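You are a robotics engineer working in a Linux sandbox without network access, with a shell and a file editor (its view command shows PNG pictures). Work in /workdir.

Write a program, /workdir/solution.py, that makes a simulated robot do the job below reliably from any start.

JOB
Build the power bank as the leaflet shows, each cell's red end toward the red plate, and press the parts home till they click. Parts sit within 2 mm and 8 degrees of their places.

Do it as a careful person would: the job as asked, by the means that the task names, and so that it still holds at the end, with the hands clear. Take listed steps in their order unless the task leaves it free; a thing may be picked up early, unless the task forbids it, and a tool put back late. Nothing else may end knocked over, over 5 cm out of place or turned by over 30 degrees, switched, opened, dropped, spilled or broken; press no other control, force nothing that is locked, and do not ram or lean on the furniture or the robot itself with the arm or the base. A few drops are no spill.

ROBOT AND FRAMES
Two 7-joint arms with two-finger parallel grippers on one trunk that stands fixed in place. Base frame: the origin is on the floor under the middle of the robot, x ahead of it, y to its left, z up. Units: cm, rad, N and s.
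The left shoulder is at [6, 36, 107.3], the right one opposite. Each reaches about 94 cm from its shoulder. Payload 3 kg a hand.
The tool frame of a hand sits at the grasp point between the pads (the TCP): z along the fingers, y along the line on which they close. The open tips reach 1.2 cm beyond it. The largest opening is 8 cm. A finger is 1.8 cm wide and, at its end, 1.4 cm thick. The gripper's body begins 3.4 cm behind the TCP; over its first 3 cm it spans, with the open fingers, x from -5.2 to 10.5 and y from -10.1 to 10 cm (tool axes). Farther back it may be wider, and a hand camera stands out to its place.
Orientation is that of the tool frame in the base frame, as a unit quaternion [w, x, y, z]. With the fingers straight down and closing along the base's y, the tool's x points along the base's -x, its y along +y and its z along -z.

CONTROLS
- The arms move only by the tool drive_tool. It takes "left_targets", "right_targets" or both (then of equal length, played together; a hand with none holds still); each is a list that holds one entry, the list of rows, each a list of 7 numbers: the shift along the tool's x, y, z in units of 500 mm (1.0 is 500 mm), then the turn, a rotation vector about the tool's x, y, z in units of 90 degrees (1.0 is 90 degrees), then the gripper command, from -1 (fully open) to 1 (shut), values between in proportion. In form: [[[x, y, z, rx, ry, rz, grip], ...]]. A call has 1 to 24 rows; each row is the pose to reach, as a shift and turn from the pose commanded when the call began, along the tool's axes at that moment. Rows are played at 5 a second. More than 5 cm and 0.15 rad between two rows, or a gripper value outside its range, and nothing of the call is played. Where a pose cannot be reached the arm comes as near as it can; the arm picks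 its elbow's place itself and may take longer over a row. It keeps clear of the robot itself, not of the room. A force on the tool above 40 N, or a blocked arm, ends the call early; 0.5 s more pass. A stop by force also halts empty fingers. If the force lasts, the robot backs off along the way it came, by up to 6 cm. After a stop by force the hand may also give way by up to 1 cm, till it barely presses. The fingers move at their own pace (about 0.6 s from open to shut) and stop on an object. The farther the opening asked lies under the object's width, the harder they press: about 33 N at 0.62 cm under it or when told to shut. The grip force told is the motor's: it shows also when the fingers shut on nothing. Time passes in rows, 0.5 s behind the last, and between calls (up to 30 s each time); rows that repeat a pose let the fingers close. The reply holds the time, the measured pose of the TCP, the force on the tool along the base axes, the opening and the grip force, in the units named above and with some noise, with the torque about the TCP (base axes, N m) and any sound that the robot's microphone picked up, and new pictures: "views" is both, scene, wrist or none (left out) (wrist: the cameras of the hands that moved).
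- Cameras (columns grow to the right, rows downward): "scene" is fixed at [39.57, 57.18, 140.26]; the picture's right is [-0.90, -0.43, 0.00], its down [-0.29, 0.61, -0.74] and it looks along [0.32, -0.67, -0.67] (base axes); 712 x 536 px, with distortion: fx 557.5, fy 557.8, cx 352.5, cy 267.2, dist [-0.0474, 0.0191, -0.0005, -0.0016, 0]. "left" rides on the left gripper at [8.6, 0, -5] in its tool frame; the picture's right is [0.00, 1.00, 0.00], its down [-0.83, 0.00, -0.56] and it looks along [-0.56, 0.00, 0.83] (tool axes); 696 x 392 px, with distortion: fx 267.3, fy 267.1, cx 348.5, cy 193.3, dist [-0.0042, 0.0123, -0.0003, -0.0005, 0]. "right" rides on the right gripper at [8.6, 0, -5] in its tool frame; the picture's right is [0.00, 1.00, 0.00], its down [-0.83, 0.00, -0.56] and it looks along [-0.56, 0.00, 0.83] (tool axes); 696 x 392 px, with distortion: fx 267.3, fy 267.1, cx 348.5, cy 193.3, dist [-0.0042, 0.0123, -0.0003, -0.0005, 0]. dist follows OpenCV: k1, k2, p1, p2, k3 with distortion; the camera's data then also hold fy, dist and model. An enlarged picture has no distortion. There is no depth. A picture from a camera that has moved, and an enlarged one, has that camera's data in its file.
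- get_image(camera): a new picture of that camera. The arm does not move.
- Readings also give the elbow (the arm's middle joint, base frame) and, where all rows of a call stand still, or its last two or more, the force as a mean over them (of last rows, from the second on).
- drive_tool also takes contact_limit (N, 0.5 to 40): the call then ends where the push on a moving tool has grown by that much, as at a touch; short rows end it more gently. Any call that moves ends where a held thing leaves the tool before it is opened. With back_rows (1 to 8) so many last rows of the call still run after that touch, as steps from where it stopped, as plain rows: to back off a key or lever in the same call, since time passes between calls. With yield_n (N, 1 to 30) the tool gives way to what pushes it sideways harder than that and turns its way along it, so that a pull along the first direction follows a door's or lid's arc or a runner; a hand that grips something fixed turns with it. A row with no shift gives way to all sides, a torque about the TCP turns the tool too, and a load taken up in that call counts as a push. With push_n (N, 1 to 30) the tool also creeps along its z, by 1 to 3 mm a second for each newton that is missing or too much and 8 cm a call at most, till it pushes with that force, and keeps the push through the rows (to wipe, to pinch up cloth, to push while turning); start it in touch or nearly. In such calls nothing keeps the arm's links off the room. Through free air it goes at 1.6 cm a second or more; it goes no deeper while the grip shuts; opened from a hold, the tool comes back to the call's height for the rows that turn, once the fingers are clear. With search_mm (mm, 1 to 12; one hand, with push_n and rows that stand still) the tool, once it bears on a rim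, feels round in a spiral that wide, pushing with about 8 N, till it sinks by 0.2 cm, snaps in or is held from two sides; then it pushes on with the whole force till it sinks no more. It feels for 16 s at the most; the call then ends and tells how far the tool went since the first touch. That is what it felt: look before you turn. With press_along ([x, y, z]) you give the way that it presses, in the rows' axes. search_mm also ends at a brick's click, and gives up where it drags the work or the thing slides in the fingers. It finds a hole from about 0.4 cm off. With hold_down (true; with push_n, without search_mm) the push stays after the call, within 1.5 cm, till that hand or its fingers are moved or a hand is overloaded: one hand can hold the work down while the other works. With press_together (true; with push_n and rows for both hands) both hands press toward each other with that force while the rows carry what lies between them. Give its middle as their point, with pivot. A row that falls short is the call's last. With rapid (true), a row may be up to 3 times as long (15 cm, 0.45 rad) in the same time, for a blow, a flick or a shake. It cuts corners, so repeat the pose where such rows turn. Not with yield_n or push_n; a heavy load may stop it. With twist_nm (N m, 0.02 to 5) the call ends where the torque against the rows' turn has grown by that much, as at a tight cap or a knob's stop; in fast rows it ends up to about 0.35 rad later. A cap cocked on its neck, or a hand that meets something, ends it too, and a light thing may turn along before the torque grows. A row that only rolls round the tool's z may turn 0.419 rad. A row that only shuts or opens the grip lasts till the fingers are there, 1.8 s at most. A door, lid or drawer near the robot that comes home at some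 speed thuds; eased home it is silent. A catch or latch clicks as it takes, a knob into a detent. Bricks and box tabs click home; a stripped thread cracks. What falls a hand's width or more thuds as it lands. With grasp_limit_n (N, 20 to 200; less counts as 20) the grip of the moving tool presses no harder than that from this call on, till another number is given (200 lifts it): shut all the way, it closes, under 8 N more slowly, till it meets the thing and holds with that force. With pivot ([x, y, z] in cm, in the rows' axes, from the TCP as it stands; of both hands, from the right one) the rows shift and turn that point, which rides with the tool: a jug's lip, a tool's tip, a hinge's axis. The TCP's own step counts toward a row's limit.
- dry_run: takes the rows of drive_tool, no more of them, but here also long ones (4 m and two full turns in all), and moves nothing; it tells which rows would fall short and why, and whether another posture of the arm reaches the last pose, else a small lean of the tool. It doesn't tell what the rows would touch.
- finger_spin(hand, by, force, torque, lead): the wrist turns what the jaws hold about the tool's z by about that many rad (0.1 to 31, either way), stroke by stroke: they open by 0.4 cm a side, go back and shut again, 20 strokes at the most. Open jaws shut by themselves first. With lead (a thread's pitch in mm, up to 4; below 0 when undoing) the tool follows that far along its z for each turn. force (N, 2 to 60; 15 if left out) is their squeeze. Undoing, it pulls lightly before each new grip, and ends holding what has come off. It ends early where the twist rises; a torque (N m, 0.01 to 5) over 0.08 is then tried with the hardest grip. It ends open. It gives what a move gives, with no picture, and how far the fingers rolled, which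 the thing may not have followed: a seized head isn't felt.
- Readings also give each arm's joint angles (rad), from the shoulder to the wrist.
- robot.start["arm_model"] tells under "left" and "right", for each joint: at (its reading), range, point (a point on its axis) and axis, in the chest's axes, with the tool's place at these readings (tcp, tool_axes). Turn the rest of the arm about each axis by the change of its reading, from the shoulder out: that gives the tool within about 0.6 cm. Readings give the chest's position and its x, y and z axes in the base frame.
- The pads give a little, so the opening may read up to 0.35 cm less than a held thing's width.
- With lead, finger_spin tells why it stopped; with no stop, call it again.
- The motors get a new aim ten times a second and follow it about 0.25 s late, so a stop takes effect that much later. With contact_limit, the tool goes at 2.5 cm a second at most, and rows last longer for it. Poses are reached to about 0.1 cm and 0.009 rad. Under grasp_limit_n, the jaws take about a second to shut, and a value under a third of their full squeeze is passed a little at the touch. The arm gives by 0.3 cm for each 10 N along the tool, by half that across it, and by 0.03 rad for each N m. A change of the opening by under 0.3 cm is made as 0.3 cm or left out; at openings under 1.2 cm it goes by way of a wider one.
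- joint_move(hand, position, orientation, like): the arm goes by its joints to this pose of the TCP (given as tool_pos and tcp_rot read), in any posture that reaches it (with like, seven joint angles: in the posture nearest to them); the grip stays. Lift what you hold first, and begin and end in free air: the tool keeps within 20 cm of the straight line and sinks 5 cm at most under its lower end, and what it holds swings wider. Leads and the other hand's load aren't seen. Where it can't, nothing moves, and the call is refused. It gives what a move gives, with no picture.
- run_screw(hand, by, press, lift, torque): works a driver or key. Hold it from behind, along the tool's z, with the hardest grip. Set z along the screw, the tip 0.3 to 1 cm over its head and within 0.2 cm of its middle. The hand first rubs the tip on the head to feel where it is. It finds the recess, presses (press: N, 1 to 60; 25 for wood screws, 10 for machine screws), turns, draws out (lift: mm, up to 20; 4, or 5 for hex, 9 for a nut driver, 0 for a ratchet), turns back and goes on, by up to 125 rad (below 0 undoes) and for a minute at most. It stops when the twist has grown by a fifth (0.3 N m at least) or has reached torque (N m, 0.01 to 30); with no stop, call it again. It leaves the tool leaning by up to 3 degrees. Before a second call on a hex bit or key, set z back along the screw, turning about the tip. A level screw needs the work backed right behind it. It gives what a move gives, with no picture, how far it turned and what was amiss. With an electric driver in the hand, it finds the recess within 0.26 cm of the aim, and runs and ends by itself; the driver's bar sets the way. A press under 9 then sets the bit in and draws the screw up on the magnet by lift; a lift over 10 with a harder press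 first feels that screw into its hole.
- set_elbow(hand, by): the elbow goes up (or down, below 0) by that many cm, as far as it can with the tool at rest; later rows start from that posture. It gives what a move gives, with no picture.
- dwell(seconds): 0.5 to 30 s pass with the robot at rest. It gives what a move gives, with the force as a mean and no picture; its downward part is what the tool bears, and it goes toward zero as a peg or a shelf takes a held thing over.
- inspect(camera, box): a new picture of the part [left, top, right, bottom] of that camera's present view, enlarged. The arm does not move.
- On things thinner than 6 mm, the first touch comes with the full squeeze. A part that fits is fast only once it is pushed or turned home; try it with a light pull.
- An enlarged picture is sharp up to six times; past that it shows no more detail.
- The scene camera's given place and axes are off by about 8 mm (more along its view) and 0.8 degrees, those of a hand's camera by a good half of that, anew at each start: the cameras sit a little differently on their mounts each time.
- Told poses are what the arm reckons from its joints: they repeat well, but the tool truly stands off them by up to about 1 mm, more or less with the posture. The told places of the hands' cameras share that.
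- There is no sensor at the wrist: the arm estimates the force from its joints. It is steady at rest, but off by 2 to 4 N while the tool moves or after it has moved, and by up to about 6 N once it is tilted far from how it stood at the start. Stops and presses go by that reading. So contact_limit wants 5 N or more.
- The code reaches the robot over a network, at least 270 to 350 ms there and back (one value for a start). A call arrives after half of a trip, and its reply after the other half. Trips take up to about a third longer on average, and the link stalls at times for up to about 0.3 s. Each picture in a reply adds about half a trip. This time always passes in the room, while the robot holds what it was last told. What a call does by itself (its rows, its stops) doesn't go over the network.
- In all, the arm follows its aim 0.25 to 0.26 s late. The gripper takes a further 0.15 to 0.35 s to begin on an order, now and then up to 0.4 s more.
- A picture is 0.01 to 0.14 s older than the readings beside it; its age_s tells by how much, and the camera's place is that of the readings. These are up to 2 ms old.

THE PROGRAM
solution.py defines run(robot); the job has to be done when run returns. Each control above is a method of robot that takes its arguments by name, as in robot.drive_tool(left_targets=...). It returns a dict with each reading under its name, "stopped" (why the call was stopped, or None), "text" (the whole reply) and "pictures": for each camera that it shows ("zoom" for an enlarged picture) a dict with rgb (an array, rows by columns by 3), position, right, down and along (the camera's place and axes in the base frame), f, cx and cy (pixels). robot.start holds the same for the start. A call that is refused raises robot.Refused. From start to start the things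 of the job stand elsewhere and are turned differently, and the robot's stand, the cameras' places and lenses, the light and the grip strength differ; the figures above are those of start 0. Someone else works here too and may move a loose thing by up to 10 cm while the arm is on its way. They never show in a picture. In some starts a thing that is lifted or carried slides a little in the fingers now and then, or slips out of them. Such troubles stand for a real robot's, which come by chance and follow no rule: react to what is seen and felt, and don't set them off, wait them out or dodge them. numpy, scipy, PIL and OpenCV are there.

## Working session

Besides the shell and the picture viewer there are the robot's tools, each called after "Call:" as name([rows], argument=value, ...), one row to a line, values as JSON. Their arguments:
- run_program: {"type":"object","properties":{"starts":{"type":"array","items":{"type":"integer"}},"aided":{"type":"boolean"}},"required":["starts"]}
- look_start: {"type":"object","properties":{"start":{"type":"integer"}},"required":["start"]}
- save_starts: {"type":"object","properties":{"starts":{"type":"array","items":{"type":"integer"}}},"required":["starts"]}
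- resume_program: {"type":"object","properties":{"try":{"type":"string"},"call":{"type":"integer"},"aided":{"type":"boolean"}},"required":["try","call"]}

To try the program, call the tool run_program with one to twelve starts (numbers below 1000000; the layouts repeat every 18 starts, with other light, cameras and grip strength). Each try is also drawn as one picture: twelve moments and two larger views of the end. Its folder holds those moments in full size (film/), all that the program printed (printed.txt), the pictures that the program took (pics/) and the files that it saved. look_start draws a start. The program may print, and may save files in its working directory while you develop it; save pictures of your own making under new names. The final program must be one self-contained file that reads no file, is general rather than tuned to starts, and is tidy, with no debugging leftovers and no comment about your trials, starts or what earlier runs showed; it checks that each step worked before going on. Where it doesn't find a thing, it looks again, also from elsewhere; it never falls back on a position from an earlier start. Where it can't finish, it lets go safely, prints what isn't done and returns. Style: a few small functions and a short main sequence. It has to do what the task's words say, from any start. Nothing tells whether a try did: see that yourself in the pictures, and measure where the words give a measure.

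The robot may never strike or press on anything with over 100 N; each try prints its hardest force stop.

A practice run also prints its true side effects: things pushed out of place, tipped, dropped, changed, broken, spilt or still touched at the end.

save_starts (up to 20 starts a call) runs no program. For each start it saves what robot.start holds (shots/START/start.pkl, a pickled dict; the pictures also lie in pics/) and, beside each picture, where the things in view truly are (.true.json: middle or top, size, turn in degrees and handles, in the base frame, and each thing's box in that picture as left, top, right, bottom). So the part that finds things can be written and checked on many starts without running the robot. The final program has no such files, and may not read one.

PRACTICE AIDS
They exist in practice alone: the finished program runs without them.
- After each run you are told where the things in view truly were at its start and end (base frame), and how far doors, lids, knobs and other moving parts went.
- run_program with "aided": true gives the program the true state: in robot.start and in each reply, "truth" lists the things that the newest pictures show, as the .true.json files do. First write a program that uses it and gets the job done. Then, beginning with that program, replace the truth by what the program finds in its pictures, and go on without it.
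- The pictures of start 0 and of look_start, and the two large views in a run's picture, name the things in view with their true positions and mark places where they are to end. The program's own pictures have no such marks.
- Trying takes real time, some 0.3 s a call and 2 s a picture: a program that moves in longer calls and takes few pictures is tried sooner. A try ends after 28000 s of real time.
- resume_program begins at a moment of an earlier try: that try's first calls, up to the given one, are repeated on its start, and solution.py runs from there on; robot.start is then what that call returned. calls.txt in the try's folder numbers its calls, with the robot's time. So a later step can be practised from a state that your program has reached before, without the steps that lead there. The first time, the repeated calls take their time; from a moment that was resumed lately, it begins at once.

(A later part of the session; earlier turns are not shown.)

```bash
cd /workdir && cat src/d_arm.py src/f_plan.py; cat build.sh; cat dev.py
```

```text
# ---------------------------------------------------------------- arms

DOWN = turn(PI * Y)
MOUNT = shift(8.6, 0, -5.1) @ turn(-0.6 * Y) @ turn(PI / 2 * Z)
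FRAME = np.array([696, 390])
EASY_POSTURE = [0, -0.3, 0, 2.4, 0, 1, 0]
FINEST = 75     # pixels to the cm beyond which enlarging is of no use
STIFFNESS = 20  # N for each cm that the tool is driven into a thing
SKID = 0.27     # for each such cm, how far it would slide away from the shoulder


class Trouble(Exception):
    """A step did not work as planned."""


class CaseMoved(Trouble):
    """The case is not where it was last seen."""


class Arm:
    def __init__(self, robot, name, side):
        self.robot, self.name, self.side, self.reply = robot, name, side, robot.start
        self.shoulder = np.add(robot.start["chest position"], (6, 36 * side, 0))
        self.home = shift(*self.shoulder + (30, 12 * side, -1)) @ DOWN
        self.lens = Picture(robot.get_image(camera=name)["pictures"][name])
        self.correction, self.white = np.eye(4), 1.0
        self.opening, self.clicks, self.shunned = 8.0, 0, []

    def read(self, key):
        return np.array(self.reply[f"{self.name}_{key}"], float)

    def pose(self):
        pose = shift(*self.read("tool_pos"))
        pose[:3, :3] = Rotation.from_quat(np.roll(self.read("tcp_rot"), -1)).as_matrix()
        return pose

    def numbers(self, pose):
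        """Position, lean from the vertical, and yaw within the wrist's range."""
        lean = unit(np.cross(-Z, pose[:3, 2])) * np.arccos(np.clip(-pose[2, 2], -1, 1))
        middle = heading(apply(pose, -20.7 * Z) - self.shoulder) - 0.785 * self.side
        return np.r_[pose[:3, 3], lean, middle + wrapped(heading((turn(-lean) @ pose @ DOWN)[:3, 0]) - middle)]

    def strain(self, poses):
        """How awkward each of these poses is for the arm; infinite beyond its reach."""
        along = poses[..., :3, 2]
        flange = poses[..., :3, 3] - 20.7 * along - self.shoulder
        span = np.hypot((flange * along).sum(-1), np.linalg.norm(np.cross(flange, along), axis=-1) - 8.8)
        roll = abs(wrapped(heading(poses[..., :3, 1].T) - PI / 2 - heading(flange.T) + 0.785 * self.side))
        cost = np.maximum(abs(span - 48) - 14, 0) ** 2 / 20 + 0.2 * roll + 4 * np.maximum(roll - 2.1, 0)
        for failed in self.shunned:
            cost = cost + 6 * np.exp(-(((poses - failed) / [0.5, 0.5, 0.5, 4]) ** 2).sum((-2, -1)))
        return np.where((23 < span) & (span < 70.3) & (roll < 2.6), cost, np.inf)

    def line(self, start, goal, step=4.5):
        """Poses from start to goal, a row apart, slower toward both ends."""
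        first, change = self.numbers(start), self.numbers(goal) - self.numbers(start)
        rows = max(np.linalg.norm(change[:3]) / step, (np.linalg.norm(change[3:6]) + abs(change[6])) / 0.145)
        shares = np.cumsum([0.5, *[1] * int(rows), 0.5, 0.15])
        stations = first + np.outer(shares / shares[-1], change)
        return [shift(*at[:3]) @ turn(at[3:6]) @ turn(at[6] * Z) @ DOWN for at in stations]

    def play(self, poses, rest=2, **options):
        """Drives through the poses and rests for some rows; tells why it was stopped on the way, if it was."""
        poses, grip = [self.pose()] + poses + poses[-1:] * rest, np.clip(1 - self.opening / 4, -1, 1)
        for first in range(0, len(poses) - 1, 20):
            steps = inverse(poses[first]) @ np.array(poses[first + 1:first + 21])
            rows = [np.r_[step[:3, 3] / 50, rotvec(step) / (PI / 2), grip].tolist() for step in steps]
            self.reply = self.robot.drive_tool(**{self.name + "_targets": [rows]}, **options)
            self.clicks += any(sound in str(self.reply.get("heard")) for sound in ("snap", "click"))
            if self.reply["stopped"]:
                break
        return self.reply["stopped"]

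    def follow(self, poses, rest=2):
        """Drives through free air and checks that the tool got there, if need be with a second go."""
        for way in (poses, None):
            if self.play(way or self.line(self.pose(), poses[-1]), rest):
                raise Trouble(f"the {self.name} arm was stopped: {self.reply['stopped']}")
            if distance(self.pose(), poses[-1], 8) < 0.6:
                return
        self.shunned.append(poses[-1])
        raise Trouble(f"the {self.name} arm fell short")

    def move(self, goal, step=4.5, rest=2):
        self.follow(self.line(self.pose(), goal, step), rest)

    def twist(self):
        """How far the upper arm has wound round; it grows over many moves, till joints come to their ends."""
        return abs(self.read("joint angles")[2])

    def unwind(self):
        """Takes the easy posture again, with the tool where it is."""
        with contextlib.suppress(self.robot.Refused):
            self.reply = self.robot.joint_move(hand=self.name, position=self.read("tool_pos").tolist(),
                                               orientation=self.read("tcp_rot").tolist(), like=EASY_POSTURE)

    def settle(self, goal, tolerance=0.05):
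        """Goes to a pose nearby and works off what error is left."""
        for _ in range(3):
            if distance(self.pose(), goal, 4) > tolerance:
                self.move(goal, 1.0)

    def feel(self, goal, step=0.2):
        """Goes slowly toward the goal till the tool touches something; gives how far above the goal it ends."""
        self.play(self.line(self.pose(), goal, step), contact_limit=6)
        return self.pose()[2, 3] - goal[2, 3]

    def wiggle(self, radius):
        """Rubs lightly round a small spiral, so that a part on the rim of its seat slips in."""
        spiral = [(radius * np.sin(angle / 4), angle) for angle in np.linspace(0, 4 * PI, 17)[1:]]
        poses = [shift(r * np.cos(angle), r * np.sin(angle), -0.15) @ self.pose() for r, angle in spiral]
        self.play(poses + [self.pose()])

    def rise(self, height, step=1.5):
        self.play(self.line(self.pose(), shift(z=height) @ self.pose(), step), rest=0)

    def lower(self, goal, tolerance=0.2):
        """Lowers a part into a seat, with a wiggle if it catches on the rim; gives how far above the goal it ends."""
        for radius in (0.1, 0.17):
            if (height := self.feel(goal)) < tolerance:
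                return height
            self.wiggle(radius)
        return self.feel(goal)

    def press(self, force):
        """Presses down on what the tool touches, up to that force or a click, and eases off again."""
        way = -Z - SKID * unit((self.pose()[:3, 3] - self.shoulder) * (1, 1, 0))
        depth, clicks = 0.0, self.clicks
        while self.clicks == clicks and depth < 2 and (missing := force - self.read("contact_force")[2]) > 2:
            step = min(0.8 * missing / STIFFNESS, 0.45)
            if self.play([shift(*way * step * k / 3) @ self.pose() for k in (1, 2, 3)]):
                return
            depth += step
        self.play([shift(*-way * depth * k / 3) @ self.pose() for k in (1, 2, 3)], rest=0)

    def grip(self, opening):
        self.opening = opening
        self.play([self.pose()], rest=4)
        return self.read("finger_gap")

    def photo(self, points, least_zoom=1.0):
        """An enlarged picture of these points, joined from several where one would be too coarse."""
        local = apply(inverse(self.pose() @ MOUNT @ self.correction), points)
        pixels = np.clip(self.lens.pixels(local), 0, FRAME)
        middle, extent = (pixels.max(0) + pixels.min(0)) / 2, np.ptp(pixels, axis=0) + 20
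        finest = FINEST * np.median(local[:, 2]) / self.lens.focal
        size = np.round(FRAME / np.clip(min(*FRAME / extent, finest), least_zoom, 6))
        tiles = []
        for offset in itertools.product(*map(spread, np.minimum(extent, FRAME), 0.94 * size)):
            corner = np.clip(np.round(middle + offset - size / 2), 0, FRAME - size)
            box = [int(value) for value in (*corner, *corner + size)]
            tiles.append(self.robot.inspect(camera=self.name, box=box)["pictures"]["zoom"])
        picture = Picture(mosaic(tiles), self.correction, self.white)
        return picture.behind(finger_shape(self.read("finger_gap")), self.pose())


def looking_at(point, away, yaw, slant):
    """The tool's pose at which its camera looks at the point from that far away, with that slant from the vertical."""
    camera = shift(*point) @ turn(yaw * Z) @ turn((PI - slant) * Y) @ turn(PI / 2 * Z) @ shift(z=-away)
    return camera @ inverse(MOUNT)


# ---------------------------------------------------------------- planning a grasp

PLAY = 0.6  # how much wider than a part the fingers open
BODY = [(-2.0, 2.0, 0, 10.6, -6, -3.15, 0.3), (-3.6, 3.6, 0, 10.8, -12, -4.3, 1.2), (-7, 7, 0, 7, -26, -11, 0.3),
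        (-5.55, 0, 0, 2.2, -8.7, -3.95, 0.3), (6.9, 9.4, 0, 2.2, -8.7, -4.45, 0.3), (0, 11.3, 0, 2.2, -9, -6.1, 1.0)]


@dataclass
class Move:
    """How an arm takes a thing (grasp: the tool's pose in the thing's frame) and how far above its goal it lets go."""
    cost: float
    arm: Arm
    thing: Thing
    grasp: np.ndarray
    width: float
    goal: np.ndarray
    drop: float
    certainty: float = 0.0  # how well the grasp has been seen


def hand_gaps(points, width):
    """How far points in the tool's frame are from the hand while it opens from that width."""
    x, y, z, side = points[..., 0], abs(points[..., 1]), points[..., 2], (width + PLAY) / 2
    fingers = [(-0.88, 0.88, width / 2, side + 1.44, -4, 1.2, 0.4), (-1, 1, width / 2, side + 2, -4, -0.6, 0),
               (-1.1, 1.1, width / 2, side + 2.6, -4, -1.4, 0)]
    gaps = np.inf
    for x0, x1, y0, y1, z0, z1, rounding in fingers + BODY:
        dx, dy, dz = (np.maximum(abs(v - (low + high) / 2) - (high - low) / 2 + inset, 0)
                      for v, low, high, inset in ((x, x0, x1, rounding), (y, y0, y1, 0), (z, z0, z1, rounding)))
        gaps = np.minimum(gaps, np.maximum(np.sqrt(dx * dx + dz * dz) - rounding, 0) ** 2 + dy * dy)
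    return np.sqrt(gaps)


def clearances(tool, offsets, width, obstacles):
    """The hand's gap to the obstacles (up to 0.3) when it is shifted by each of these offsets along its own axes."""
    points = apply(inverse(tool), obstacles).astype(np.float32)
    middle = (offsets.max(0) + offsets.min(0)) / 2
    points = points[hand_gaps(points - middle, width) < 0.3 + np.linalg.norm(offsets - middle, axis=1).max()]
    gaps = np.full(len(offsets), 0.3)
    for part in (points[::29], points[::5], points):
        free = gaps > 0.04
        gaps[free] = hand_gaps(part - offsets[free, None].astype(np.float32), width).min(1, initial=0.3)
    return gaps


def tightness(gaps):
    return np.where(gaps > 0.04, 0.3 / np.maximum(gaps, 0.04) - 1, np.inf)


def awkwardness(arm, tools):
    """The cost of working at each of these poses just above the table."""
    pitch, sideways, down = tools[..., 2, :3].T
    steep = (-0.62 < pitch) & (pitch < 0.76) & (abs(sideways) < 0.35) & (down < 0)
    return np.where(steep, arm.strain(tools) + 3 * pitch ** 2 + 0.5 * abs(pitch) + 10 * abs(sideways), np.inf)


def approaches(kind):
    """Every way to point the tool at a pair of the kind's faces, as (faces, the tool's turn against them, its pose)."""
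    found = {}
    for faces, twin, flip, lean in itertools.product(kind.faces, kind.twins, (0, PI), np.arange(48) * PI / 24):
        way = turn(PI / 2 * (Z, 0 * Z, X)[faces.axis]) @ DOWN @ turn(flip * Z) @ turn(lean * Y)
        pose = twin @ shift(*faces.middle) @ way
        found.setdefault((faces.size, *np.round(pose, 3).ravel()), (faces, way, pose))
    return list(found.values())


def holds(faces, way):
    """Offsets of the tool from the middle of the faces, and how poor the hold is at each."""
    ticks = [spread(length, 0.05) if axis != faces.axis else [0.0] for axis, length in enumerate(faces.size)]
    points = np.stack(np.meshgrid(*ticks), -1).reshape(-1, 3) @ way[:3, :3]
    top = points[abs(points[:, 0]) < 0.5, 2].min() - 0.025
    offsets = np.array([(x, 0, top + depth - 1.2) for x in (0, -0.3, 0.3, -0.7, 0.7, -1.2, 1.2, -1.9, 1.9)
                        for depth in (0.12, 0.18, 0.24, 0.3, 0.4, 0.5, 0.65, 0.8, 1.0, 1.2, 1.4)])
    x, _, z = (points - offsets[:, None]).T
    touched = (np.hypot(np.maximum(abs(x) - 0.48, 0), np.maximum(z - 0.8, 0)) < 0.4) & (z > -0.5)
    count = touched.sum(0) + 1e-9
    lever = abs(points[:, 0] @ touched / count + faces.middle @ way[:3, 0])
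    return offsets, np.where(count > 24, 400 / count + 2 * lever + abs(offsets[:, 0]), np.inf)


def plan_move(arms, thing, goals, obstacles, most_drop):
    """The cheapest move that brings the thing to one of the goals, given as (cost, pose), or None."""
    ways, goal_costs, goals = approaches(thing.kind), *map(np.array, zip(*goals))
    drops, options, picks, best = np.linspace(0, most_drop, 1 + round(most_drop / 0.1)), [], {}, None
    for arm in arms:
        costs = awkwardness(arm, thing.pose @ np.array([pose for _, _, pose in ways]))
        costs += 0.02 * distance(arm.pose(), thing.pose, 0)
        for number in np.flatnonzero(costs < np.inf):
            total = costs[number] + ways[number][0].cost + goal_costs + awkwardness(arm, goals @ ways[number][2])
            pitches = np.round(goals[:, 2] @ ways[number][2][:, 0], 1)
            for pitch in np.unique(pitches[total < np.inf]):
                easiest = [k for k in np.argsort(np.where(pitches == pitch, total, np.inf))[:4] if pitches[k] == pitch]
                options += [(total[k], arm, number, goals[k]) for k in easiest if total[k] < np.inf]
    for cost, arm, number, goal in sorted(options, key=lambda option: option[0])[:1500]:
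        faces, way, pose = ways[number]
        width, limit = faces.size[faces.axis], (best.cost - 0.2 if best else np.inf) - cost
        if limit < 0.4:
            break
        if number not in picks:
            offsets, poorness = holds(faces, way)
            own = thing.cloud[abs(apply(inverse(pose), thing.kind.cloud)[:, 1]) > width / 2 + 0.05]
            gaps = clearances(thing.pose @ pose, offsets, width, np.vstack([obstacles, own]))
            picks[number] = offsets, poorness + tightness(gaps)
        offsets, costs = (each[picks[number][1] < limit] for each in picks[number])
        if len(offsets):
            lifted = offsets[:, None] + drops[:, None] * (goal @ pose)[2, :3]
            gaps = clearances(goal @ pose, lifted.reshape(-1, 3), width, obstacles).reshape(len(offsets), -1)
            costs = costs[:, None] + 4 * drops + tightness(gaps)
            k, m = divmod(costs.argmin(), len(drops))
            if costs[k, m] < limit:
                best = Move(cost + costs[k, m], arm, thing, pose @ shift(*offsets[k]), width, goal, drops[m])
    return best


def seatings(kind, pose):
    """Goals for putting a part into its seat; a plate may enter its slot with a little lean."""
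    leans = [(0, 0)]
    if kind in (MINUS, PLUS):
        leans += [(cost, k * steps * PI / 24) for k in SIGNS for cost, steps in ((8, 1), (18, 2))]
    return [(cost, pose @ twin @ shift(z=-0.6) @ turn(lean * Y) @ shift(z=0.6))
            for twin in kind.twins for cost, lean in leans]


def set_downs(kind, spots):
    """Goals for laying a part on free spots: upright, or so nearly that it tips upright, else top to the robot."""
    leans = [(0, turn(0 * X))] + [(cost, turn(k * steps * PI / 24 * axis)) for axis in (X, Y, Z) for k in SIGNS
                                  for cost, steps in ((1, 2), (2.5, 3), (7, 4))]
    goals = []
    for rest, twin, (cost, lean) in itertools.product(kind.rests, kind.twins[:4], leans):
        pose = rest @ twin @ lean
        pose[2, 3] = abs(pose[2, :3]) @ kind.size / 2
        goals += [(cost + 20 * (1 - rest[2, 2]) + 3 * rest[0, 2], shift(*spot) @ pose) for spot in spots]
    return goals
#!/bin/bash
# build.sh [final | STOP LIMIT]
cd /workdir
if [ "$1" = final ]; then cat src/[a-z]_*.py > solution.py; else (cat src/[a-z]_*.py devtail.py; echo "STOP=${1:-99}; LIMIT=${2:-1500}; RESUME='$3'"; cat <<'X'
import builtins
def print(*a,**k):
    with open('log.txt','a') as f: builtins.print(*a,file=f)
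    if 'END' in ' '.join(map(str,a)): builtins.print(*a)
X
) > solution.py; fi
python3 -c "import solution" && wc -l solution.py
import os
os.environ['OMP_NUM_THREADS']='1';os.environ['OPENBLAS_NUM_THREADS']='1'
import json,glob,os
for f in sorted(glob.glob('/workdir/src/[a-z]_*.py')): exec(open(f).read())
np.set_printoptions(precision=3,suppress=True,linewidth=170)
def load(path,corr=np.eye(4),white=1.):
    d=json.load(open(path[:-4]+'.json')); d['rgb']=cv2.imread(path)[:,:,::-1]
    p=Picture(d,corr,white); p.path=path; p.tool=np.array(d.get('tool',0)); p.gap=d.get('gap'); return p
def draw(pic,items,scale=1,gain=1.0):
    im=np.clip(255*(pic.rgb/255)**(1/gain),0,255).astype(np.uint8)[:,:,::-1].copy()
    im=cv2.resize(im,None,fx=scale,fy=scale,interpolation=cv2.INTER_CUBIC)
    for shape,T,*cover in items:
        e=Edges(pic,shape,T,2,most=3000)
        if not len(e.points): continue
        o,w=e.nearest()
        for u,oo,ww in zip(e.pixels,o,w):
            c=(0,255,0) if ww>0 and abs(oo)<1 else ((0,255,255) if ww>0 else (255,0,255))
            q=np.round((u+.5)*scale-.5).astype(int); cv2.rectangle(im,tuple(q.tolist()),tuple((q+(scale>1)).tolist()),c,-1)
    return im
def montage(ims,cols,path):
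    h=max(i.shape[0] for i in ims);w=max(i.shape[1] for i in ims)
    M=np.zeros((h*((len(ims)+cols-1)//cols),w*cols,3),np.uint8)
    for k,i in enumerate(ims): M[k//cols*h:k//cols*h+i.shape[0],k%cols*w:k%cols*w+i.shape[1]]=i
    cv2.imwrite(path,M)
KINDS={k.name:k for k in STEPS+(CASE,)}
def pic(run,n):
    f=glob.glob(f'/workdir/runs/*{run}/p{n:03}.png')[0]; d=json.load(open(f[:-4]+'.json'))
    p=load(f,np.array(d['corr']),np.array(d['white'])); p.truth=d['truth']; p.id=n
    return p.behind(finger_shape(p.gap),p.tool)
def fits(run): return [json.loads(l) for l in open(glob.glob(f'/workdir/runs/*{run}/fits.jsonl')[0])]
def asm(f): return CASE.shape+join(KINDS[k].shape.moved(np.array(s)) for k,s in f['fitted'])
def bench_at(run,call):
    import pickle,sys,types
    class U(pickle.Unpickler):
        def persistent_load(s,i): return Thing if i=='Thing' else KINDS.get(i)
    d,n=U(open(glob.glob(f'/workdir/runs/*{run}/b{call}.pkl')[0],'rb')).load()
    b=Bench.__new__(Bench); vars(b).update(d); arms=[]
    for v,name,side in zip(d['arms'],('left','right'),(1,-1)):
        a=Arm.__new__(Arm); vars(a).update(v); a.name,a.side=name,side; a.shoulder=np.array([6,36*side,107.3]); a.home=shift(*a.shoulder+(30,12*side,-1))@DOWN; a.pose=lambda a=a:a.home; a.clicks=0; arms.append(a)
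    b.arms=arms; return b
```

```bash
cd /workdir && cat src/a_geometry.py; cat devtail.py
```

```text
"""Builds the power bank of the leaflet with two arms and their hand cameras. Lengths in cm, angles in rad."""
import contextlib
import copy
import itertools
from dataclasses import dataclass
from functools import cached_property

import cv2
import numpy as np
from scipy import ndimage
from scipy.spatial.transform import Rotation

PI = np.pi
X, Y, Z = np.eye(3)


# ---------------------------------------------------------------- poses (4 x 4 matrices)

def shift(x=0.0, y=0.0, z=0.0):
    pose = np.eye(4)
    pose[:3, 3] = x, y, z
    return pose


def turn(rotvec):
    pose = np.eye(4)
    pose[:3, :3] = cv2.Rodrigues(np.asarray(rotvec, float))[0]
    return pose


def inverse(pose):
    return np.linalg.inv(pose)


def apply(pose, points):
    return np.asarray(points, float) @ pose[:3, :3].T + pose[:3, 3]


def rotvec(pose):
    return Rotation.from_matrix(pose[:3, :3]).as_rotvec()


def nudged(pose, change):
    """The pose shifted by change[:3] and turned about its own origin by change[3:], both in the outer frame."""
    result = turn(change[3:6]) @ pose
    result[:3, 3] = pose[:3, 3] + change[:3]
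    return result


def distance(pose, other, lever):
    """How far two poses are apart; a turn counts as the arc at that lever."""
    return np.hypot(np.linalg.norm((pose - other)[:3, 3]), lever * np.linalg.norm(rotvec(inverse(pose) @ other)))


def wrapped(angle):
    return (angle + PI) % (2 * PI) - PI


def heading(vector):
    return np.arctan2(vector[1], vector[0])


def unit(vectors):
    return vectors / (np.linalg.norm(vectors, axis=-1, keepdims=True) + 1e-12)


# ---------------------------------------------------------------- shapes

EDGE, WHITE, DARK, RED, ORANGE, YELLOW, GREEN, TEAL, BLUE, NAVY, PURPLE, BLACK = range(12)


@dataclass
class Shape:
    """Samples of edges and coloured faces to match in pictures, and the convex solids that can hide them.

    A sample holds: point on the axis of its rounding, tangent, the two face normals, radius, its solid, its colour.
    A solid is a list of planes (normal, offset). A negative radius marks the inner corner of a recess.
    """
    samples: np.ndarray
    solids: list

    def __add__(self, other):
        samples = other.samples.copy()
        samples[samples[:, 13] >= 0, 13] += len(self.solids)
        return Shape(np.vstack([self.samples, samples]), self.solids + other.solids)

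    def moved(self, pose):
        samples, back = self.samples.copy(), inverse(pose)
        samples[:, :12] = (samples[:, :12].reshape(-1, 3) @ pose[:3, :3].T).reshape(-1, 12)
        samples[:, :3] += pose[:3, 3]
        return Shape(samples, [planes @ back for planes in self.solids])

    def only(self, keep):
        return Shape(self.samples[keep], self.solids)

    def unpainted(self, where):
        """Without the samples of colour for whose points and normals that function holds."""
        return self.only((self.samples[:, 14] == EDGE) | ~where(self.samples[:, :3].T, self.samples[:, 6:9].T))

    def see_through(self):
        samples = self.samples.copy()
        samples[:, 13] = -1
        return Shape(samples, [])

    def painted(self, colour, most=np.inf):
        """An even choice of the samples of that colour."""
        rows = np.flatnonzero(self.samples[:, 14] == colour)
        return self.only(rows[np.arange(len(rows)) * 0.618034 % 1 * len(rows) < most])

    def thinned(self, edges, spots):
        """At most so many samples of edges, and so many of each colour."""
        chosen = [self.painted(colour, spots if colour else edges).samples for colour in [EDGE] + self.colours()]
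        return Shape(np.vstack(chosen), self.solids)

    def colours(self):
        return sorted(set(self.samples[:, 14].astype(int)) - {EDGE})

    def cloud(self):
        """Points on the surface, for telling how near a gripper comes."""
        centre, first, second, radius = (self.samples[:, k:m] for k, m in ((0, 3), (6, 9), (9, 12), (12, 13)))
        return centre + radius * unit(first + second)

    def hides(self, points, eye, owner=-1):
        """Which points lie behind a solid other than their own."""
        if not self.solids or not len(points):
            return np.zeros(len(points), bool)
        planes, firsts = np.vstack(self.solids), np.cumsum([0] + [len(each) for each in self.solids[:-1]])
        rate = ((eye - points) @ planes[:, :3].T + 1e-12).astype(np.float32)
        crossing = -(points @ planes[:, :3].T + planes[:, 3] + 0.004).astype(np.float32) / rate
        enter = np.maximum.reduceat(crossing * (rate < 0), firsts, 1).clip(0)
        leave = np.minimum.reduceat(np.where(rate > 0, crossing, 1), firsts, 1).clip(max=1)
        return ((enter < leave) & (np.reshape(owner, (-1, 1)) != np.arange(len(firsts)))).any(1)

    def seen_from(self, eye):
        """Points, tangents and colours of the visible samples, and which of them lie on an outline."""
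        centre, tangent, first, second = (self.samples[:, k:k + 3] for k in (0, 3, 6, 9))
        radius, owner, colour = self.samples[:, 12:].T
        sight = unit(eye - centre)
        a, b = (first * sight).sum(1), (second * sight).sum(1)
        outline = (a * b < 0) & (radius >= 0)
        facing = (a * b > 0) & (a + b > 0.45) & (radius < 0.09)
        outward = unit(np.where(outline[:, None], abs(b)[:, None] * first + abs(a)[:, None] * second, first + second))
        points = centre + abs(radius)[:, None] * outward
        keep = np.flatnonzero(outline | facing)
        keep = keep[~self.hides(points[keep], eye, owner[keep])]
        return points[keep], tangent[keep], colour[keep], outline[keep]


def join(shapes):
    return sum(shapes, Shape(np.zeros((0, 15)), []))


def sample_rows(centre, tangent, first, second, radius=0.0, solid=-1, colour=EDGE):
    vectors = np.broadcast_arrays(centre, tangent, first, second)
    return np.hstack([*vectors, np.tile([radius, solid, colour], (len(centre), 1))])


def spread(length, step=0.12):
    """Evenly spaced offsets from the middle of a length."""
    count = int(np.ceil(length / step - 0.1))
    return (np.arange(count) + 0.5 - count / 2) * length / max(count, 1)


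def contour(length, width, corner, step=0.12):
    """Points and outward normals round a rectangle with rounded corners."""
    inner = np.array([length / 2 - corner, width / 2 - corner, 0])
    points, normals = [], []
    for side, along in ((X, Y), (Y, -X), (-X, -Y), (-Y, X)):
        for offset in spread(2 * abs(inner @ along), step):
            points.append(inner * side + corner * side + offset * along)
            normals.append(side)
        for offset in spread(corner * PI / 2 if corner > 0.09 else 0, step):
            normals.append(np.cos(PI / 4 + offset / corner) * side + np.sin(PI / 4 + offset / corner) * along)
            points.append(inner * (side + along) + corner * normals[-1])
    return np.array(points), np.array(normals)


def mark(length, width, level, x=0.0, y=0.0, corner=0.0):
    """An outline on a level face."""
    points, normals = contour(length, width, corner)
    return Shape(sample_rows(points + [x, y, level], np.cross(Z, normals), Z, Z), [])


def paint(colour, length, width, level, x=0.0, y=0.0, facing=Z):
    """A patch of colour on a level face."""
    points = np.array([[x + u, y + v, level] for u in spread(length, 0.45) for v in spread(width, 0.45)])
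    return Shape(sample_rows(points, X, facing, facing, colour=colour), [])


def recess(length, width, low, high, x=0.0, y=0.0, corner=0.0):
    """The rim of a hollow and the foot of its walls."""
    points, normals = contour(length, width, corner)
    foot = Shape(sample_rows(points + [x, y, low], np.cross(Z, normals), -normals, Z, -1e-6), [])
    return mark(length, width, high, x, y, corner) + foot


def solid(length, width, low, high, x=0.0, y=0.0, corner=0.0):
    """An upright prism that only hides what is behind it."""
    inner = np.array([length / 2 - corner, width / 2 - corner, 0])
    sides = [np.cos(a) * X + np.sin(a) * Y for a in np.linspace(0, 2 * PI, 16 if corner > 0.2 else 4, endpoint=False)]
    planes = [[*side, -abs(side) @ inner - corner] for side in sides] + [[*Z, -high], [*-Z, low]]
    return Shape(np.zeros((0, 15)), [np.array(planes)]).moved(shift(x, y))


def block(colour, length, width, low, high, x=0.0, y=0.0, corner=0.0, bevel=0.02, foot=0.0):
    """An upright prism with rounded corners and rims; foot is a larger rounding of its lower rim."""
    corner = max(corner, bevel)
    points, normals = contour(length, width, corner)
    rows = [sample_rows(points - radius * (normals + cap) + level * Z, np.cross(Z, normals), normals, cap, radius, 0)
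            for level, cap, radius in ((high, Z, bevel), (low, -Z, max(foot, bevel)))]
    inner, middle = np.array([length / 2 - corner, width / 2 - corner, 0]), (low + high) / 2
    heights = middle + spread(high - low - 2 * bevel)
    rows += [sample_rows(inner * (a + b) + heights[:, None] * Z, Z, a, b, corner, 0) for a in (X, -X) for b in (Y, -Y)]
    points, normals = contour(length, width, corner, 0.45)
    rows += [sample_rows(points + (middle + up) * Z, Z, normals, normals, 0, 0, colour)
             for up in spread(high - low, 0.45)]
    caps = join(paint(colour, length - 0.6 * corner, width - 0.6 * corner, level, facing=cap)
                for level, cap in ((high, Z), (low, -Z)))
    return (Shape(np.vstack(rows), solid(length, width, low, high, corner=corner).solids) + caps).moved(shift(x, y))

# ======== dev instrumentation
import json,time,sys,pickle,os
np.set_printoptions(precision=2,suppress=True,linewidth=200)
_G=dict(n=0,t0=time.time(),sim=0,truth=[],bench=None,depth=0)
def log(*a): print(f"[{_G['sim']:.0f}|{time.time()-_G['t0']:.0f}]",*a,flush=True)
class _Rob:
    def __init__(s,r): s.r=r; s.start=r.start; s.Refused=r.Refused; s.n=int(RESUME.split('/b')[-1][:-4]) if RESUME else 0
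    def __getattr__(s,k):
        def f(**kw):
            s.n+=1; _G['call']=s.n
            rep=getattr(s.r,k)(**kw)
            _G['sim']=rep.get('time_s',_G['sim'])
            _G.get('F',[]).append(rep)
            if rep.get('truth'): _G['truth']=rep['truth']
            if k not in('inspect','get_image'):
                h=kw.get('hand') or ('left' if 'left_targets' in kw else 'right')
                open('q.txt','a').write(f"{s.n} {k} {h} {rep.get(h+'_joint angles')} {rep.get(h+'_elbow')} {rep.get(h+'_tool_pos')} {rep.get(h+'_tcp_rot')} {rep['time_s']}\n")
                ex={q:v for q,v in rep.items() if q not in s.start and q not in('text','stopped','pictures','truth') and 'joints allow' not in q and 'mean force' not in q and 'stop' not in q}
                ln=[l for l in rep['text'].split('\n') if l.split(':')[0] not in rep]
                if ex or (rep['stopped'] and 'as was asked' not in rep['stopped']) or ln: log('   REPLY',s.n,str(rep['stopped'])[:80],ex,ln)
            return rep
        return f
def _err(a,b):
    d=inverse(a)@b; return f"d={d[:3,3]} r={np.degrees(rotvec(d)).round(1)}"
_photo=Arm.photo
def _ph(self,*a,**k):
    p=_photo(self,*a,**k); _G['n']+=1; p.id=_G['n']; T=p.told
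    cv2.imwrite(f'p{p.id:03}.png',np.clip(p.rgb*self.white+.5,0,255).astype(np.uint8)[:,:,::-1])
    json.dump(dict(position=T[:3,3].tolist(),right=T[:3,0].tolist(),down=T[:3,1].tolist(),along=T[:3,2].tolist(),f=p.focal,cx=p.centre[0],cy=p.centre[1],tool=self.pose().tolist(),gap=float(self.read('finger_gap')),corr=self.correction.tolist(),white=np.array(self.white).tolist(),truth=_G['truth'],call=_G['call']),open(f'p{p.id:03}.json','w'))
    return p
Arm.photo=_ph
def _rec(tag,pics,kind,before,after,score):
    b=_G['bench']
    with open('fits.jsonl','a') as f: f.write(json.dumps(dict(tag=tag,pics=[p.id for p in pics],kind=kind,before=before.tolist(),pose=after.tolist(),score=float(score),case=b.case.pose.tolist(),fitted=[(k.name,s.tolist()) for k,s in b.fitted]))+'\n')
    c=[t['centre'] for t in _G['truth'] if np.linalg.norm(np.array(t['centre'])-after[:3,3])<1 and kind.split()[0] in t['name']]
    log(f"  {tag} {kind} p{[p.id for p in pics]} s={score:.2f} dw={(after-before)[:3,3]} r={np.degrees(rotvec(inverse(before)@after)).round(1)}",f"true_err={after[:3,3]-c[0]}" if c else '')
_match=match
def match(pictures,kind,pose,*a,**k):
    t=_match(pictures,kind,pose,*a,**k); who=sys._getframe(1).f_code.co_name
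    _G['last']=max(_G.get('last',0),t.score)
    return t
_sight=sight_held
def sight_held(move,*a):
    b=move.arm.pose()@inverse(move.grasp); _G['last']=0; p=_sight(move,*a)
    _rec('held',[p],move.thing.kind.name,b,move.arm.pose()@inverse(move.grasp),_G['last']); return p
_track=Bench.case_in
def _tc(self,picture,*a,**k):
    b=q=self.case.pose
    try: q=_track(self,picture,*a,**k); return q
    finally: _rec('track',[picture],'case',b,q,edge_support(picture,built(len(self.fitted)+bool(k)),q))
Bench.case_in=_tc
_loc=locate
def locate(picture,shape,pose,*a):
    q=_loc(picture,shape,pose,*a)
    if sys._getframe(1).f_code.co_name=='pick': _rec('pick',[picture],next(k.name for k in STEPS if k.shape is shape),pose,q,rate(picture,shape,q))
    return q
_mis=misfit
def misfit(t,pose):
    if sys._getframe(1).f_code.co_name=='offset_from': C=_G['bench'].case.pose; _rec('seated',_G['look'],t.kind.name,C@pose,C@t.pose,t.score)
    return _mis(t,pose)
_off=offset_from
def offset_from(*a):
    r=_off(*a)
    if r>.15: log(f'  OFFSET {r:.2f} p[{_G["n"]}]')
    return r
_look=Bench.look
def _lk(self,*a,**k):
    _G['look']=_look(self,*a,**k); return _G['look']
Bench.look=_lk
_examine=examine
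def examine(bench,thing,*a):
    b=thing.pose; s=thing.score; ok=_examine(bench,thing,*a); _rec(f'examine({s:.2f}) up={thing.pose[2,:3]}',_G['look'],thing.kind.name,b,thing.pose,thing.score); return ok
_plan=plan_move
def plan_move(arms,thing,*a):
    t=time.time(); m=_plan(arms,thing,*a)
    if m:
        A,B=thing.pose@m.grasp,m.goal@m.grasp
        log(f"  plan {thing.kind.name} at {thing.place} {m.arm.name} cost={m.cost:.1f} w={m.width} g={m.grasp[:3,3]} pitch={np.degrees(np.arcsin([A[2,0],B[2,0]])).round()} drop={m.drop:.1f} goal={m.goal[:3,3]} up={m.goal[2,2]:.2f} ({time.time()-t:.1f}s)")
    else: log(f"  plan {thing.kind.name} at {thing.place} none ({time.time()-t:.1f}s)")
    return m
_feel=Arm.feel
def _fl(self,goal,*a,**k):
    e0=(self.pose()-goal)[:3,3]; r=_feel(self,goal,*a,**k); log(f"  feel {sys._getframe(1).f_code.co_name} #{_G['call']} from {e0} end {(self.pose()-goal)[:3,3]} r={np.degrees(rotvec(inverse(goal)@self.pose())).round(1)} F={self.read('contact_force')} gap={self.read('finger_gap')}"); return r
Arm.feel=_fl
_press=Arm.press
def _pr(self,*a):
    p=self.pose(); _G['F']=[]; r=_press(self,*a); log(f"  press #{_G['call']} F={[f[self.name+'_contact_force'][2] for f in _G.pop('F')]} moved {(self.pose()-p)[:3,3]}"); return r
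Arm.press=_pr
_unw=Arm.unwind
def _uw(self):
    q=self.read('joint angles'); _unw(self); log('  unwind',self.name,q,self.read('joint angles'))
Arm.unwind=_uw
_survey=Bench.survey
def _sv(self):
    _survey(self); log('SURVEY p',_G['n'],'level',round(self.level,2),'case',self.case.place,' | '.join(k.name+' '+' '.join(f'{t.score:.2f}@{t.place[0]:.0f},{t.place[1]:.0f}' for t in v[:self.missing(k)+1]) for k,v in self.candidates.items()))
Bench.survey=_sv
_fit=fit_part
def fit_part(bench,kind,seat):
    log('PART',kind.name,len(bench.fitted),'call',_G['call'])
    _save(bench)
    if len(bench.fitted)>=STOP or time.time()-_G['t0']>LIMIT: raise SystemError('dev stop')
    return _fit(bench,kind,seat)
_K={k.name:k for k in STEPS+(CASE,)}
class _P(pickle.Pickler):
    def persistent_id(s,o): return o.name if isinstance(o,Kind) else 'robot' if isinstance(o,_Rob) else 'Thing' if o is Thing else None
class _U(pickle.Unpickler):
    def persistent_load(s,i): return Thing if i=='Thing' else _K.get(i)
def _save(b):
    _P(open(f"b{_G['call']}.pkl",'wb')).dump((dict(vars(b),arms=[{k:v for k,v in vars(a).items() if k in('correction','white','opening','shunned')} for a in b.arms]),_G['n']))
def _resume(robot,path):
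    b=Bench(robot); d,_G['n']=_U(open(path,'rb')).load()
    for a,v in zip(b.arms,d.pop('arms')): vars(a).update(v)
    d.pop('robot'); vars(b).update(d); todo=[(k,s) for k in STEPS for s in k.seats][len(b.fitted):]
    try:
        for k,s in todo: persist(b,fit_part,k,s)
    except Trouble as e: log(e)
    for a in b.arms: b.park(a)
_init=Bench.__init__
def _in(self,r): _init(self,r); _G['bench']=self
Bench.__init__=_in
_run=run
def run(robot):
    _G['t0']=time.time()
    try: _resume(_Rob(robot),RESUME) if RESUME else _run(_Rob(robot))
    except SystemError as e: log(e)
    except Exception as e: log(__import__('traceback').format_exc()); log('END CRASH',repr(e)[:80])
    log('END fitted',len(_G['bench'].fitted),'MB',__import__('resource').getrusage(0).ru_maxrss//1000)
```

```bash
cd /workdir && cat runs/036_start160/printed.txt; ls runs/036_start160/pics | sed -n '1,6p'; cat runs/036_start160/pics/717_zoom.json; sed -n 695,730p runs/036_start160/calls.txt | cut -c1-200; cat tailpics.py lsp.py
```

```text
Trying again: no lid was found
Trying again: no lid was found
Trying again: no lid was found
Trying again: no lid was found
Trying again: no lid was found
Trying again: no lid was found
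Trying again: no lid was found
Trying again: no lid was found
Not done; still to be fitted: 1 x lid, 1 x button, 1 x window.
000_left.json
000_left.png
000_right.json
000_right.png
000_scene.json
000_scene.png
{"position": [48.05, 6.77, 93.84], "right": [0.0162, 0.9999, -0.0026], "down": [0.8274, -0.012, 0.5615], "along": [0.5614, -0.0113, -0.8275], "f": 349.4, "cx": 375.4, "cy": 240.5, "age_s": 0.043}695 1601.0 s inspect
696 1601.5 s inspect
697 1602.0 s inspect
698 1605.2 s drive_tool
699 1605.5 s inspect
700 1606.0 s inspect
701 1606.5 s inspect
702 1607.0 s inspect
703 1610.3 s drive_tool
704 1613.7 s drive_tool
705 1614.0 s inspect
706 1614.5 s inspect
707 1615.0 s inspect
708 1615.5 s inspect
709 1618.7 s drive_tool
710 1619.0 s inspect
711 1619.5 s inspect
712 1620.0 s inspect
713 1620.5 s inspect
714 1629.6 s drive_tool
715 1633.8 s drive_tool
716 1634.1 s inspect
717 1638.5 s drive_tool
718 1638.9 s inspect
719 1645.1 s drive_tool
720 1645.4 s inspect
721 1649.8 s drive_tool
722 1650.3 s inspect
723 1656.6 s drive_tool
724 1658.0 s drive_tool
725 1661.7 s drive_tool
726 1662.0 s inspect
727 1662.5 s inspect
728 1663.0 s inspect
729 1663.5 s inspect
730 1666.5 s drive_tool
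import sys,glob,cv2,numpy as np,json
ims=[]
for spec in sys.argv[1:]:
    run,a,b=spec.split(':')
    d=glob.glob(f'/workdir/runs/0{run}')[0]
    fs=[f for f in sorted(glob.glob(d+'/pics/*zoom*.png'),key=lambda f:int(f.split('/')[-1].split('_')[0])) if int(a)<=int(f.split('/')[-1].split('_')[0])<=int(b)]
    for f in fs:
        j=json.load(open(f[:-3]+'json'))
        if j['position'][2]>105: continue
        im=cv2.resize(cv2.imread(f),(320,180),interpolation=cv2.INTER_AREA)
        cv2.putText(im,run[-3:]+' '+f.split('/')[-1].split('_')[0],(5,20),0,0.6,(0,0,255),2); ims.append(im)
while len(ims)%5: ims.append(ims[0]*0)
cv2.imwrite('/workdir/pics/p1.png',np.vstack([np.hstack(ims[i:i+5]) for i in range(0,len(ims),5)])); print(len(ims))
import sys,glob,json
d=glob.glob(f'/workdir/runs/0{sys.argv[1]}')[0]
n=lambda f:int(f.split('/')[-1].split('_')[0])
print(' '.join(str(n(f)) for f in sorted(glob.glob(d+'/pics/*zoom.json'),key=n) if json.load(open(f))['position'][2]<102 and int(sys.argv[2])<=n(f)<=int(sys.argv[3])))
```

```bash
cd /workdir && for s in 165 166 167; do echo == $s; cat runs/036_start$s/printed.txt; ls runs/036_start$s; done; head -c 600 runs/036_start165/calls.txt
```

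```text
== 165
Trying again: the cell is not where it was
Trying again: the clamp is not in the hand
The power bank is built.
calls.txt
film
film.png
pics
printed.txt
solution.py
== 166
Trying again: the cradle is not where it was
Trying again: the left arm was stopped: stopped in row 7 (left hand): the held thing left the tool; the commanded pose is now the measured one
Trying again: no minus plate was found
Trying again: no minus plate was found
Trying again: no minus plate was found
Trying again: no minus plate was found
Trying again: no minus plate was found
Trying again: no minus plate was found
Trying again: no minus plate was found
Not done; still to be fitted: 1 x minus plate, 1 x plus plate, 4 x cell, 2 x clamp, 1 x board, 1 x switch, 1 x meter, 1 x lid, 1 x button, 1 x window.
calls.txt
film
film.png
pics
printed.txt
solution.py
== 167
Trying again: the cradle is not where it was
Trying again: the clamp is not in its seat
The power bank is built.
calls.txt
film
film.png
pics
printed.txt
solution.py
1 0.2 s get_image
2 0.8 s get_image
3 4.1 s drive_tool
4 5.8 s joint_move
5 9.0 s drive_tool
6 9.4 s inspect
7 9.9 s inspect
8 10.4 s inspect
9 10.9 s inspect
10 14.2 s drive_tool
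11 14.5 s inspect
12 15.1 s inspect
13 15.6 s inspect
14 16.1 s inspect
15 19.6 s drive_tool
16 23.3 s drive_tool
17 23.6 s inspect
18 24.2 s inspect
19 24.7 s inspect
20 25.2 s inspect
21 28.5 s drive_tool
22 28.9 s inspect
23 29.4 s inspect
24 30.0 s inspect
25 30.5 s inspect
26 38.6 s drive_tool
27 39.0 s inspect
28 42.5 s drive_tool
29 42.9 s inspect
30 45.9 s drive_tool
31 47.7 s drive_tool
32 48.1 s inspect
33 
```

```bash
cd /workdir && cp solution.py final_036.py && ./build.sh 99 4500
```

```text
1744 solution.py
```

Call:
run_program(starts=[160,165,166,167], aided=true)

```text
start 160: the program ran to its end; ended at 2297 s after 1004 calls; force stops 0; side effects: none; picture: runs/037_start160/film.png
truly, at the start (base frame, cm): power bank case middle [59.9, 6.6, 75.3], turned 18.0 degrees; minus plate middle [59.2, 23.9, 76.3], turned -88.0 degrees; plus plate middle [59.3, 19.7, 76.3], turned -88.0 degrees; minus plate middle [59.5, 15.5, 76.3], turned -88.0 degrees; cell cradle middle [39.5, 4.4, 75.4], turned 48.0 degrees; lithium cell middle [61.8, -2.1, 75.8], turned 6.0 degrees; lithium cell middle [60.0, -10.7, 75.8], turned -10.0 degrees; cell cradle middle [54.8, -4.8, 75.4], turned 5.0 degrees; lithium cell middle [36.7, -3.5, 75.8], turned -132.0 degrees; lithium cell middle [60.6, 33.5, 75.8], turned 160.0 degrees; control board middle [52.7, -21.8, 76.6], turned -85.0 degrees; cell clamp middle [46.1, -7.2, 75.5], turned -113.0 degrees; cell clamp middle [46.3, 7.0, 75.5], turned 96.0 degrees; charge meter middle [73.6, -23.9, 75.6], turned -32.0 degrees; switch block middle [44.2, 8.2, 75.4], turned -128.0 degrees; power bank lid middle [38.4, -17.6, 75.8], turned -91.0 degrees
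truly, at the end (base frame, cm): power bank case middle [59.5, 6.6, 75.3], turned 18.0 degrees; minus plate middle [64.4, 8.2, 76.1], turned -162.0 degrees; plus plate middle [57.8, 6.0, 76.1], turned -161.0 degrees; minus plate middle [51.3, 3.9, 76.1], turned -162.0 degrees; cell cradle middle [61.1, 7.1, 75.6], turned 18.0 degrees; lithium cell middle [55.0, 3.9, 76.2], turned 18.0 degrees; lithium cell middle [60.8, 8.1, 76.2], turned -162.0 degrees; cell cradle middle [54.6, 4.9, 75.6], turned 18.0 degrees; lithium cell middle [54.2, 6.0, 76.2], turned 19.0 degrees; lithium cell middle [61.4, 6.1, 76.2], turned -162.0 degrees; control board middle [66.4, 8.8, 75.7], turned 18.0 degrees; cell clamp middle [61.1, 7.1, 76.8], turned -161.0 degrees; cell clamp middle [54.6, 5.0, 76.8], turned 18.0 degrees; charge meter middle [65.5, 9.2, 76.4], turned -162.0 degrees; switch block middle [66.1, 7.4, 76.4], turned 18.0 degrees; power bank lid middle [59.6, 6.6, 76.8], turned 18.0 degrees
[2297|2328] END fitted 14 MB 494

start 165: the program ran to its end; ended at 1886 s after 778 calls; force stops 0; side effects: none; picture: runs/037_start165/film.png
truly, at the start (base frame, cm): power bank case middle [55.4, 0.8, 75.4], turned -109.0 degrees; minus plate middle [64.7, 26.4, 76.3], turned -95.0 degrees; plus plate middle [64.4, 22.2, 76.3], turned -95.0 degrees; minus plate middle [64.0, 18.0, 76.3], turned -95.0 degrees; cell cradle middle [77.8, 27.2, 75.5], turned 158.0 degrees; lithium cell middle [42.6, 29.8, 76.3], turned 100.0 degrees; lithium cell middle [48.1, 14.6, 76.1], turned 75.0 degrees; cell cradle middle [45.4, 5.7, 75.5], turned 45.0 degrees; lithium cell middle [63.8, 33.5, 75.9], turned 25.0 degrees; lithium cell middle [68.0, 7.2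, 75.9], turned 86.0 degrees; control board middle [48.1, -15.1, 76.6], turned -95.0 degrees; cell clamp middle [57.3, 35.8, 75.5], turned -6.0 degrees; cell clamp middle [64.6, -4.1, 75.5], turned -74.0 degrees; charge meter middle [63.7, -17.3, 76.0], turned 8.0 degrees; switch block middle [60.6, -23.6, 75.9], turned 178.0 degrees; power bank lid middle [39.4, -11.1, 75.9], turned -91.0 degrees
truly, at the end (base frame, cm): power bank case middle [55.6, 1.0, 75.4], turned -107.0 degrees; minus plate middle [54.1, -3.9, 76.1], turned -107.0 degrees; plus plate middle [56.1, 2.7, 76.1], turned -107.0 degrees; minus plate middle [58.1, 9.2, 76.1], turned -107.0 degrees; cell cradle middle [57.1, 5.9, 75.7], turned 73.0 degrees; lithium cell middle [54.0, -0.3, 76.2], turned 72.0 degrees; cell cradle middle [55.1, -0.6, 75.7], turned 72.0 degrees; lithium cell middle [56.1, -0.9, 76.2], turned 72.0 degrees; lithium cell middle [58.1, 5.6, 76.2], turned -109.0 degrees; cell clamp middle [57.1, 5.9, 76.8], turned -109.0 degrees; cell clamp middle [55.1, -0.6, 76.8], turned 72.0 degrees; power bank lid middle [55.6, 1.0, 76.7], turned -108.0 degrees; meter window middle [54.3, -5.5, 77.7], turned 73.0 degrees; button cap middle [52.2, -4.8, 77.7], turned -83.0 degrees; cell board middle [53.9, 23.1, 75.5], turned -95.0 degrees
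[1886|2003] END fitted 17 MB 436

start 166: the program ran to its end; ended at 1176 s after 567 calls; force stops 0; side effects: pb cell0 on the floor; picture: runs/037_start166/film.png
truly, at the start (base frame, cm): power bank case middle [56.2, 4.3, 73.8], turned 3.0 degrees; minus plate middle [57.3, 22.3, 74.8], turned -86.0 degrees; plus plate middle [57.7, 18.1, 74.8], turned -86.0 degrees; minus plate middle [58.0, 13.9, 74.8], turned -86.0 degrees; cell cradle middle [52.7, -7.2, 74.0], turned -114.0 degrees; lithium cell middle [54.8, 32.5, 74.4], turned 94.0 degrees; cell cradle middle [43.7, -12.4, 74.0], turned -61.0 degrees; lithium cell middle [36.5, 12.6, 74.8], turned 3.0 degrees; lithium cell middle [52.0, 23.4, 74.8], turned -73.0 degrees; control board middle [48.4, -21.3, 75.1], turned -83.0 degrees; cell clamp middle [39.9, -5.1, 74.0], turned -24.0 degrees; cell clamp middle [59.6, -6.5, 74.0], turned 43.0 degrees; charge meter middle [64.6, -7.1, 74.1], turned 97.0 degrees; switch block middle [43.4, 3.7, 73.9], turned 84.0 degrees; power bank lid middle [36.8, -19.3, 74.4], turned -83.0 degrees; meter window middle [61.0, -18.9, 74.7], turned -83.0 degrees
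truly, at the end (base frame, cm): power bank case middle [56.2, 4.3, 73.8], turned 3.0 degrees; minus plate middle [61.3, 4.5, 74.6], turned 3.0 degrees; plus plate middle [54.4, 4.2, 74.6], turned -177.0 degrees; minus plate middle [47.6, 3.9, 74.6], turned -177.0 degrees; cell cradle middle [51.0, 4.0, 74.2], turned -177.0 degrees; lithium cell middle [26.0, 32.1, 0.4], turned -151.0 degrees; lithium cell middle [57.9, 3.3, 74.7], turned -177.0 degrees; cell cradle middle [57.8, 4.3, 74.2], turned -177.0 degrees; lithium cell middle [50.9, 5.2, 74.7], turned 3.0 degrees; lithium cell middle [51.1, 3.0, 74.7], turned 3.0 degrees; control board middle [48.4, -21.3, 75.1], turned -83.0 degrees; cell clamp middle [39.9, -5.1, 74.0], turned -24.0 degrees; cell clamp middle [59.6, -6.5, 74.0], turned 43.0 degrees; charge meter middle [64.6, -7.1, 74.1], turned 97.0 degrees; switch block middle [43.4, 3.7, 73.9], turned 84.0 degrees; power bank lid middle [36.8, -19.3, 74.4], turned -83.0 degrees
[1176|1257] END fitted 8 MB 438

start 167: the program ran to its end; ended at 2755 s after 1144 calls; force stops 0; side effects: none; picture: runs/037_start167/film.png
truly, at the start (base frame, cm): power bank case middle [62.3, 3.0, 75.0], turned -86.0 degrees; minus plate middle [68.0, 26.9, 75.9], turned -87.0 degrees; plus plate middle [68.2, 22.7, 75.9], turned -87.0 degrees; minus plate middle [68.5, 18.5, 75.9], turned -87.0 degrees; cell cradle middle [52.3, 3.4, 75.1], turned -35.0 degrees; lithium cell middle [72.6, 11.9, 75.5], turned 49.0 degrees; lithium cell middle [55.1, 17.2, 75.9], turned -32.0 degrees; cell cradle middle [54.7, -6.2, 75.1], turned -32.0 degrees; lithium cell middle [66.2, 37.1, 75.5], turned -53.0 degrees; lithium cell middle [48.4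, 28.0, 75.9], turned 109.0 degrees; control board middle [60.5, -14.2, 76.2], turned -83.0 degrees; cell clamp middle [75.2, -4.7, 75.1], turned 105.0 degrees; cell clamp middle [69.7, 3.4, 75.1], turned 49.0 degrees; charge meter middle [59.9, -8.5, 75.2], turned 78.0 degrees; switch block middle [76.1, 3.1, 75.1], turned -79.0 degrees; power bank lid middle [46.4, -16.0, 75.5], turned -87.0 degrees
truly, at the end (base frame, cm): power bank case middle [62.8, 3.2, 75.0], turned -87.0 degrees; minus plate middle [63.1, -1.8, 75.7], turned -87.0 degrees; plus plate middle [62.7, 5.0, 75.7], turned -87.0 degrees; minus plate middle [62.2, 11.9, 75.7], turned -87.0 degrees; cell cradle middle [62.9, 1.6, 75.3], turned -87.0 degrees; lithium cell middle [61.4, 8.3, 75.8], turned -86.0 degrees; lithium cell middle [64.0, 1.7, 75.8], turned 94.0 degrees; cell cradle middle [62.5, 8.4, 75.3], turned -87.0 degrees; lithium cell middle [61.8, 1.5, 75.8], turned 94.0 degrees; lithium cell middle [63.5, 8.4, 75.8], turned -87.0 degrees; control board middle [63.2, -4.0, 75.3], turned -87.0 degrees; cell clamp middle [62.5, 8.5, 76.4], turned 93.0 degrees; cell clamp middle [62.9, 1.6, 76.4], turned 94.0 degrees; charge meter middle [63.8, -3.2, 76.1], turned 95.0 degrees; switch block middle [61.9, -3.3, 76.1], turned 93.0 degrees; power bank lid middle [62.8, 3.2, 76.3], turned -87.0 degrees
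[2755|2830] END fitted 17 MB 452
```

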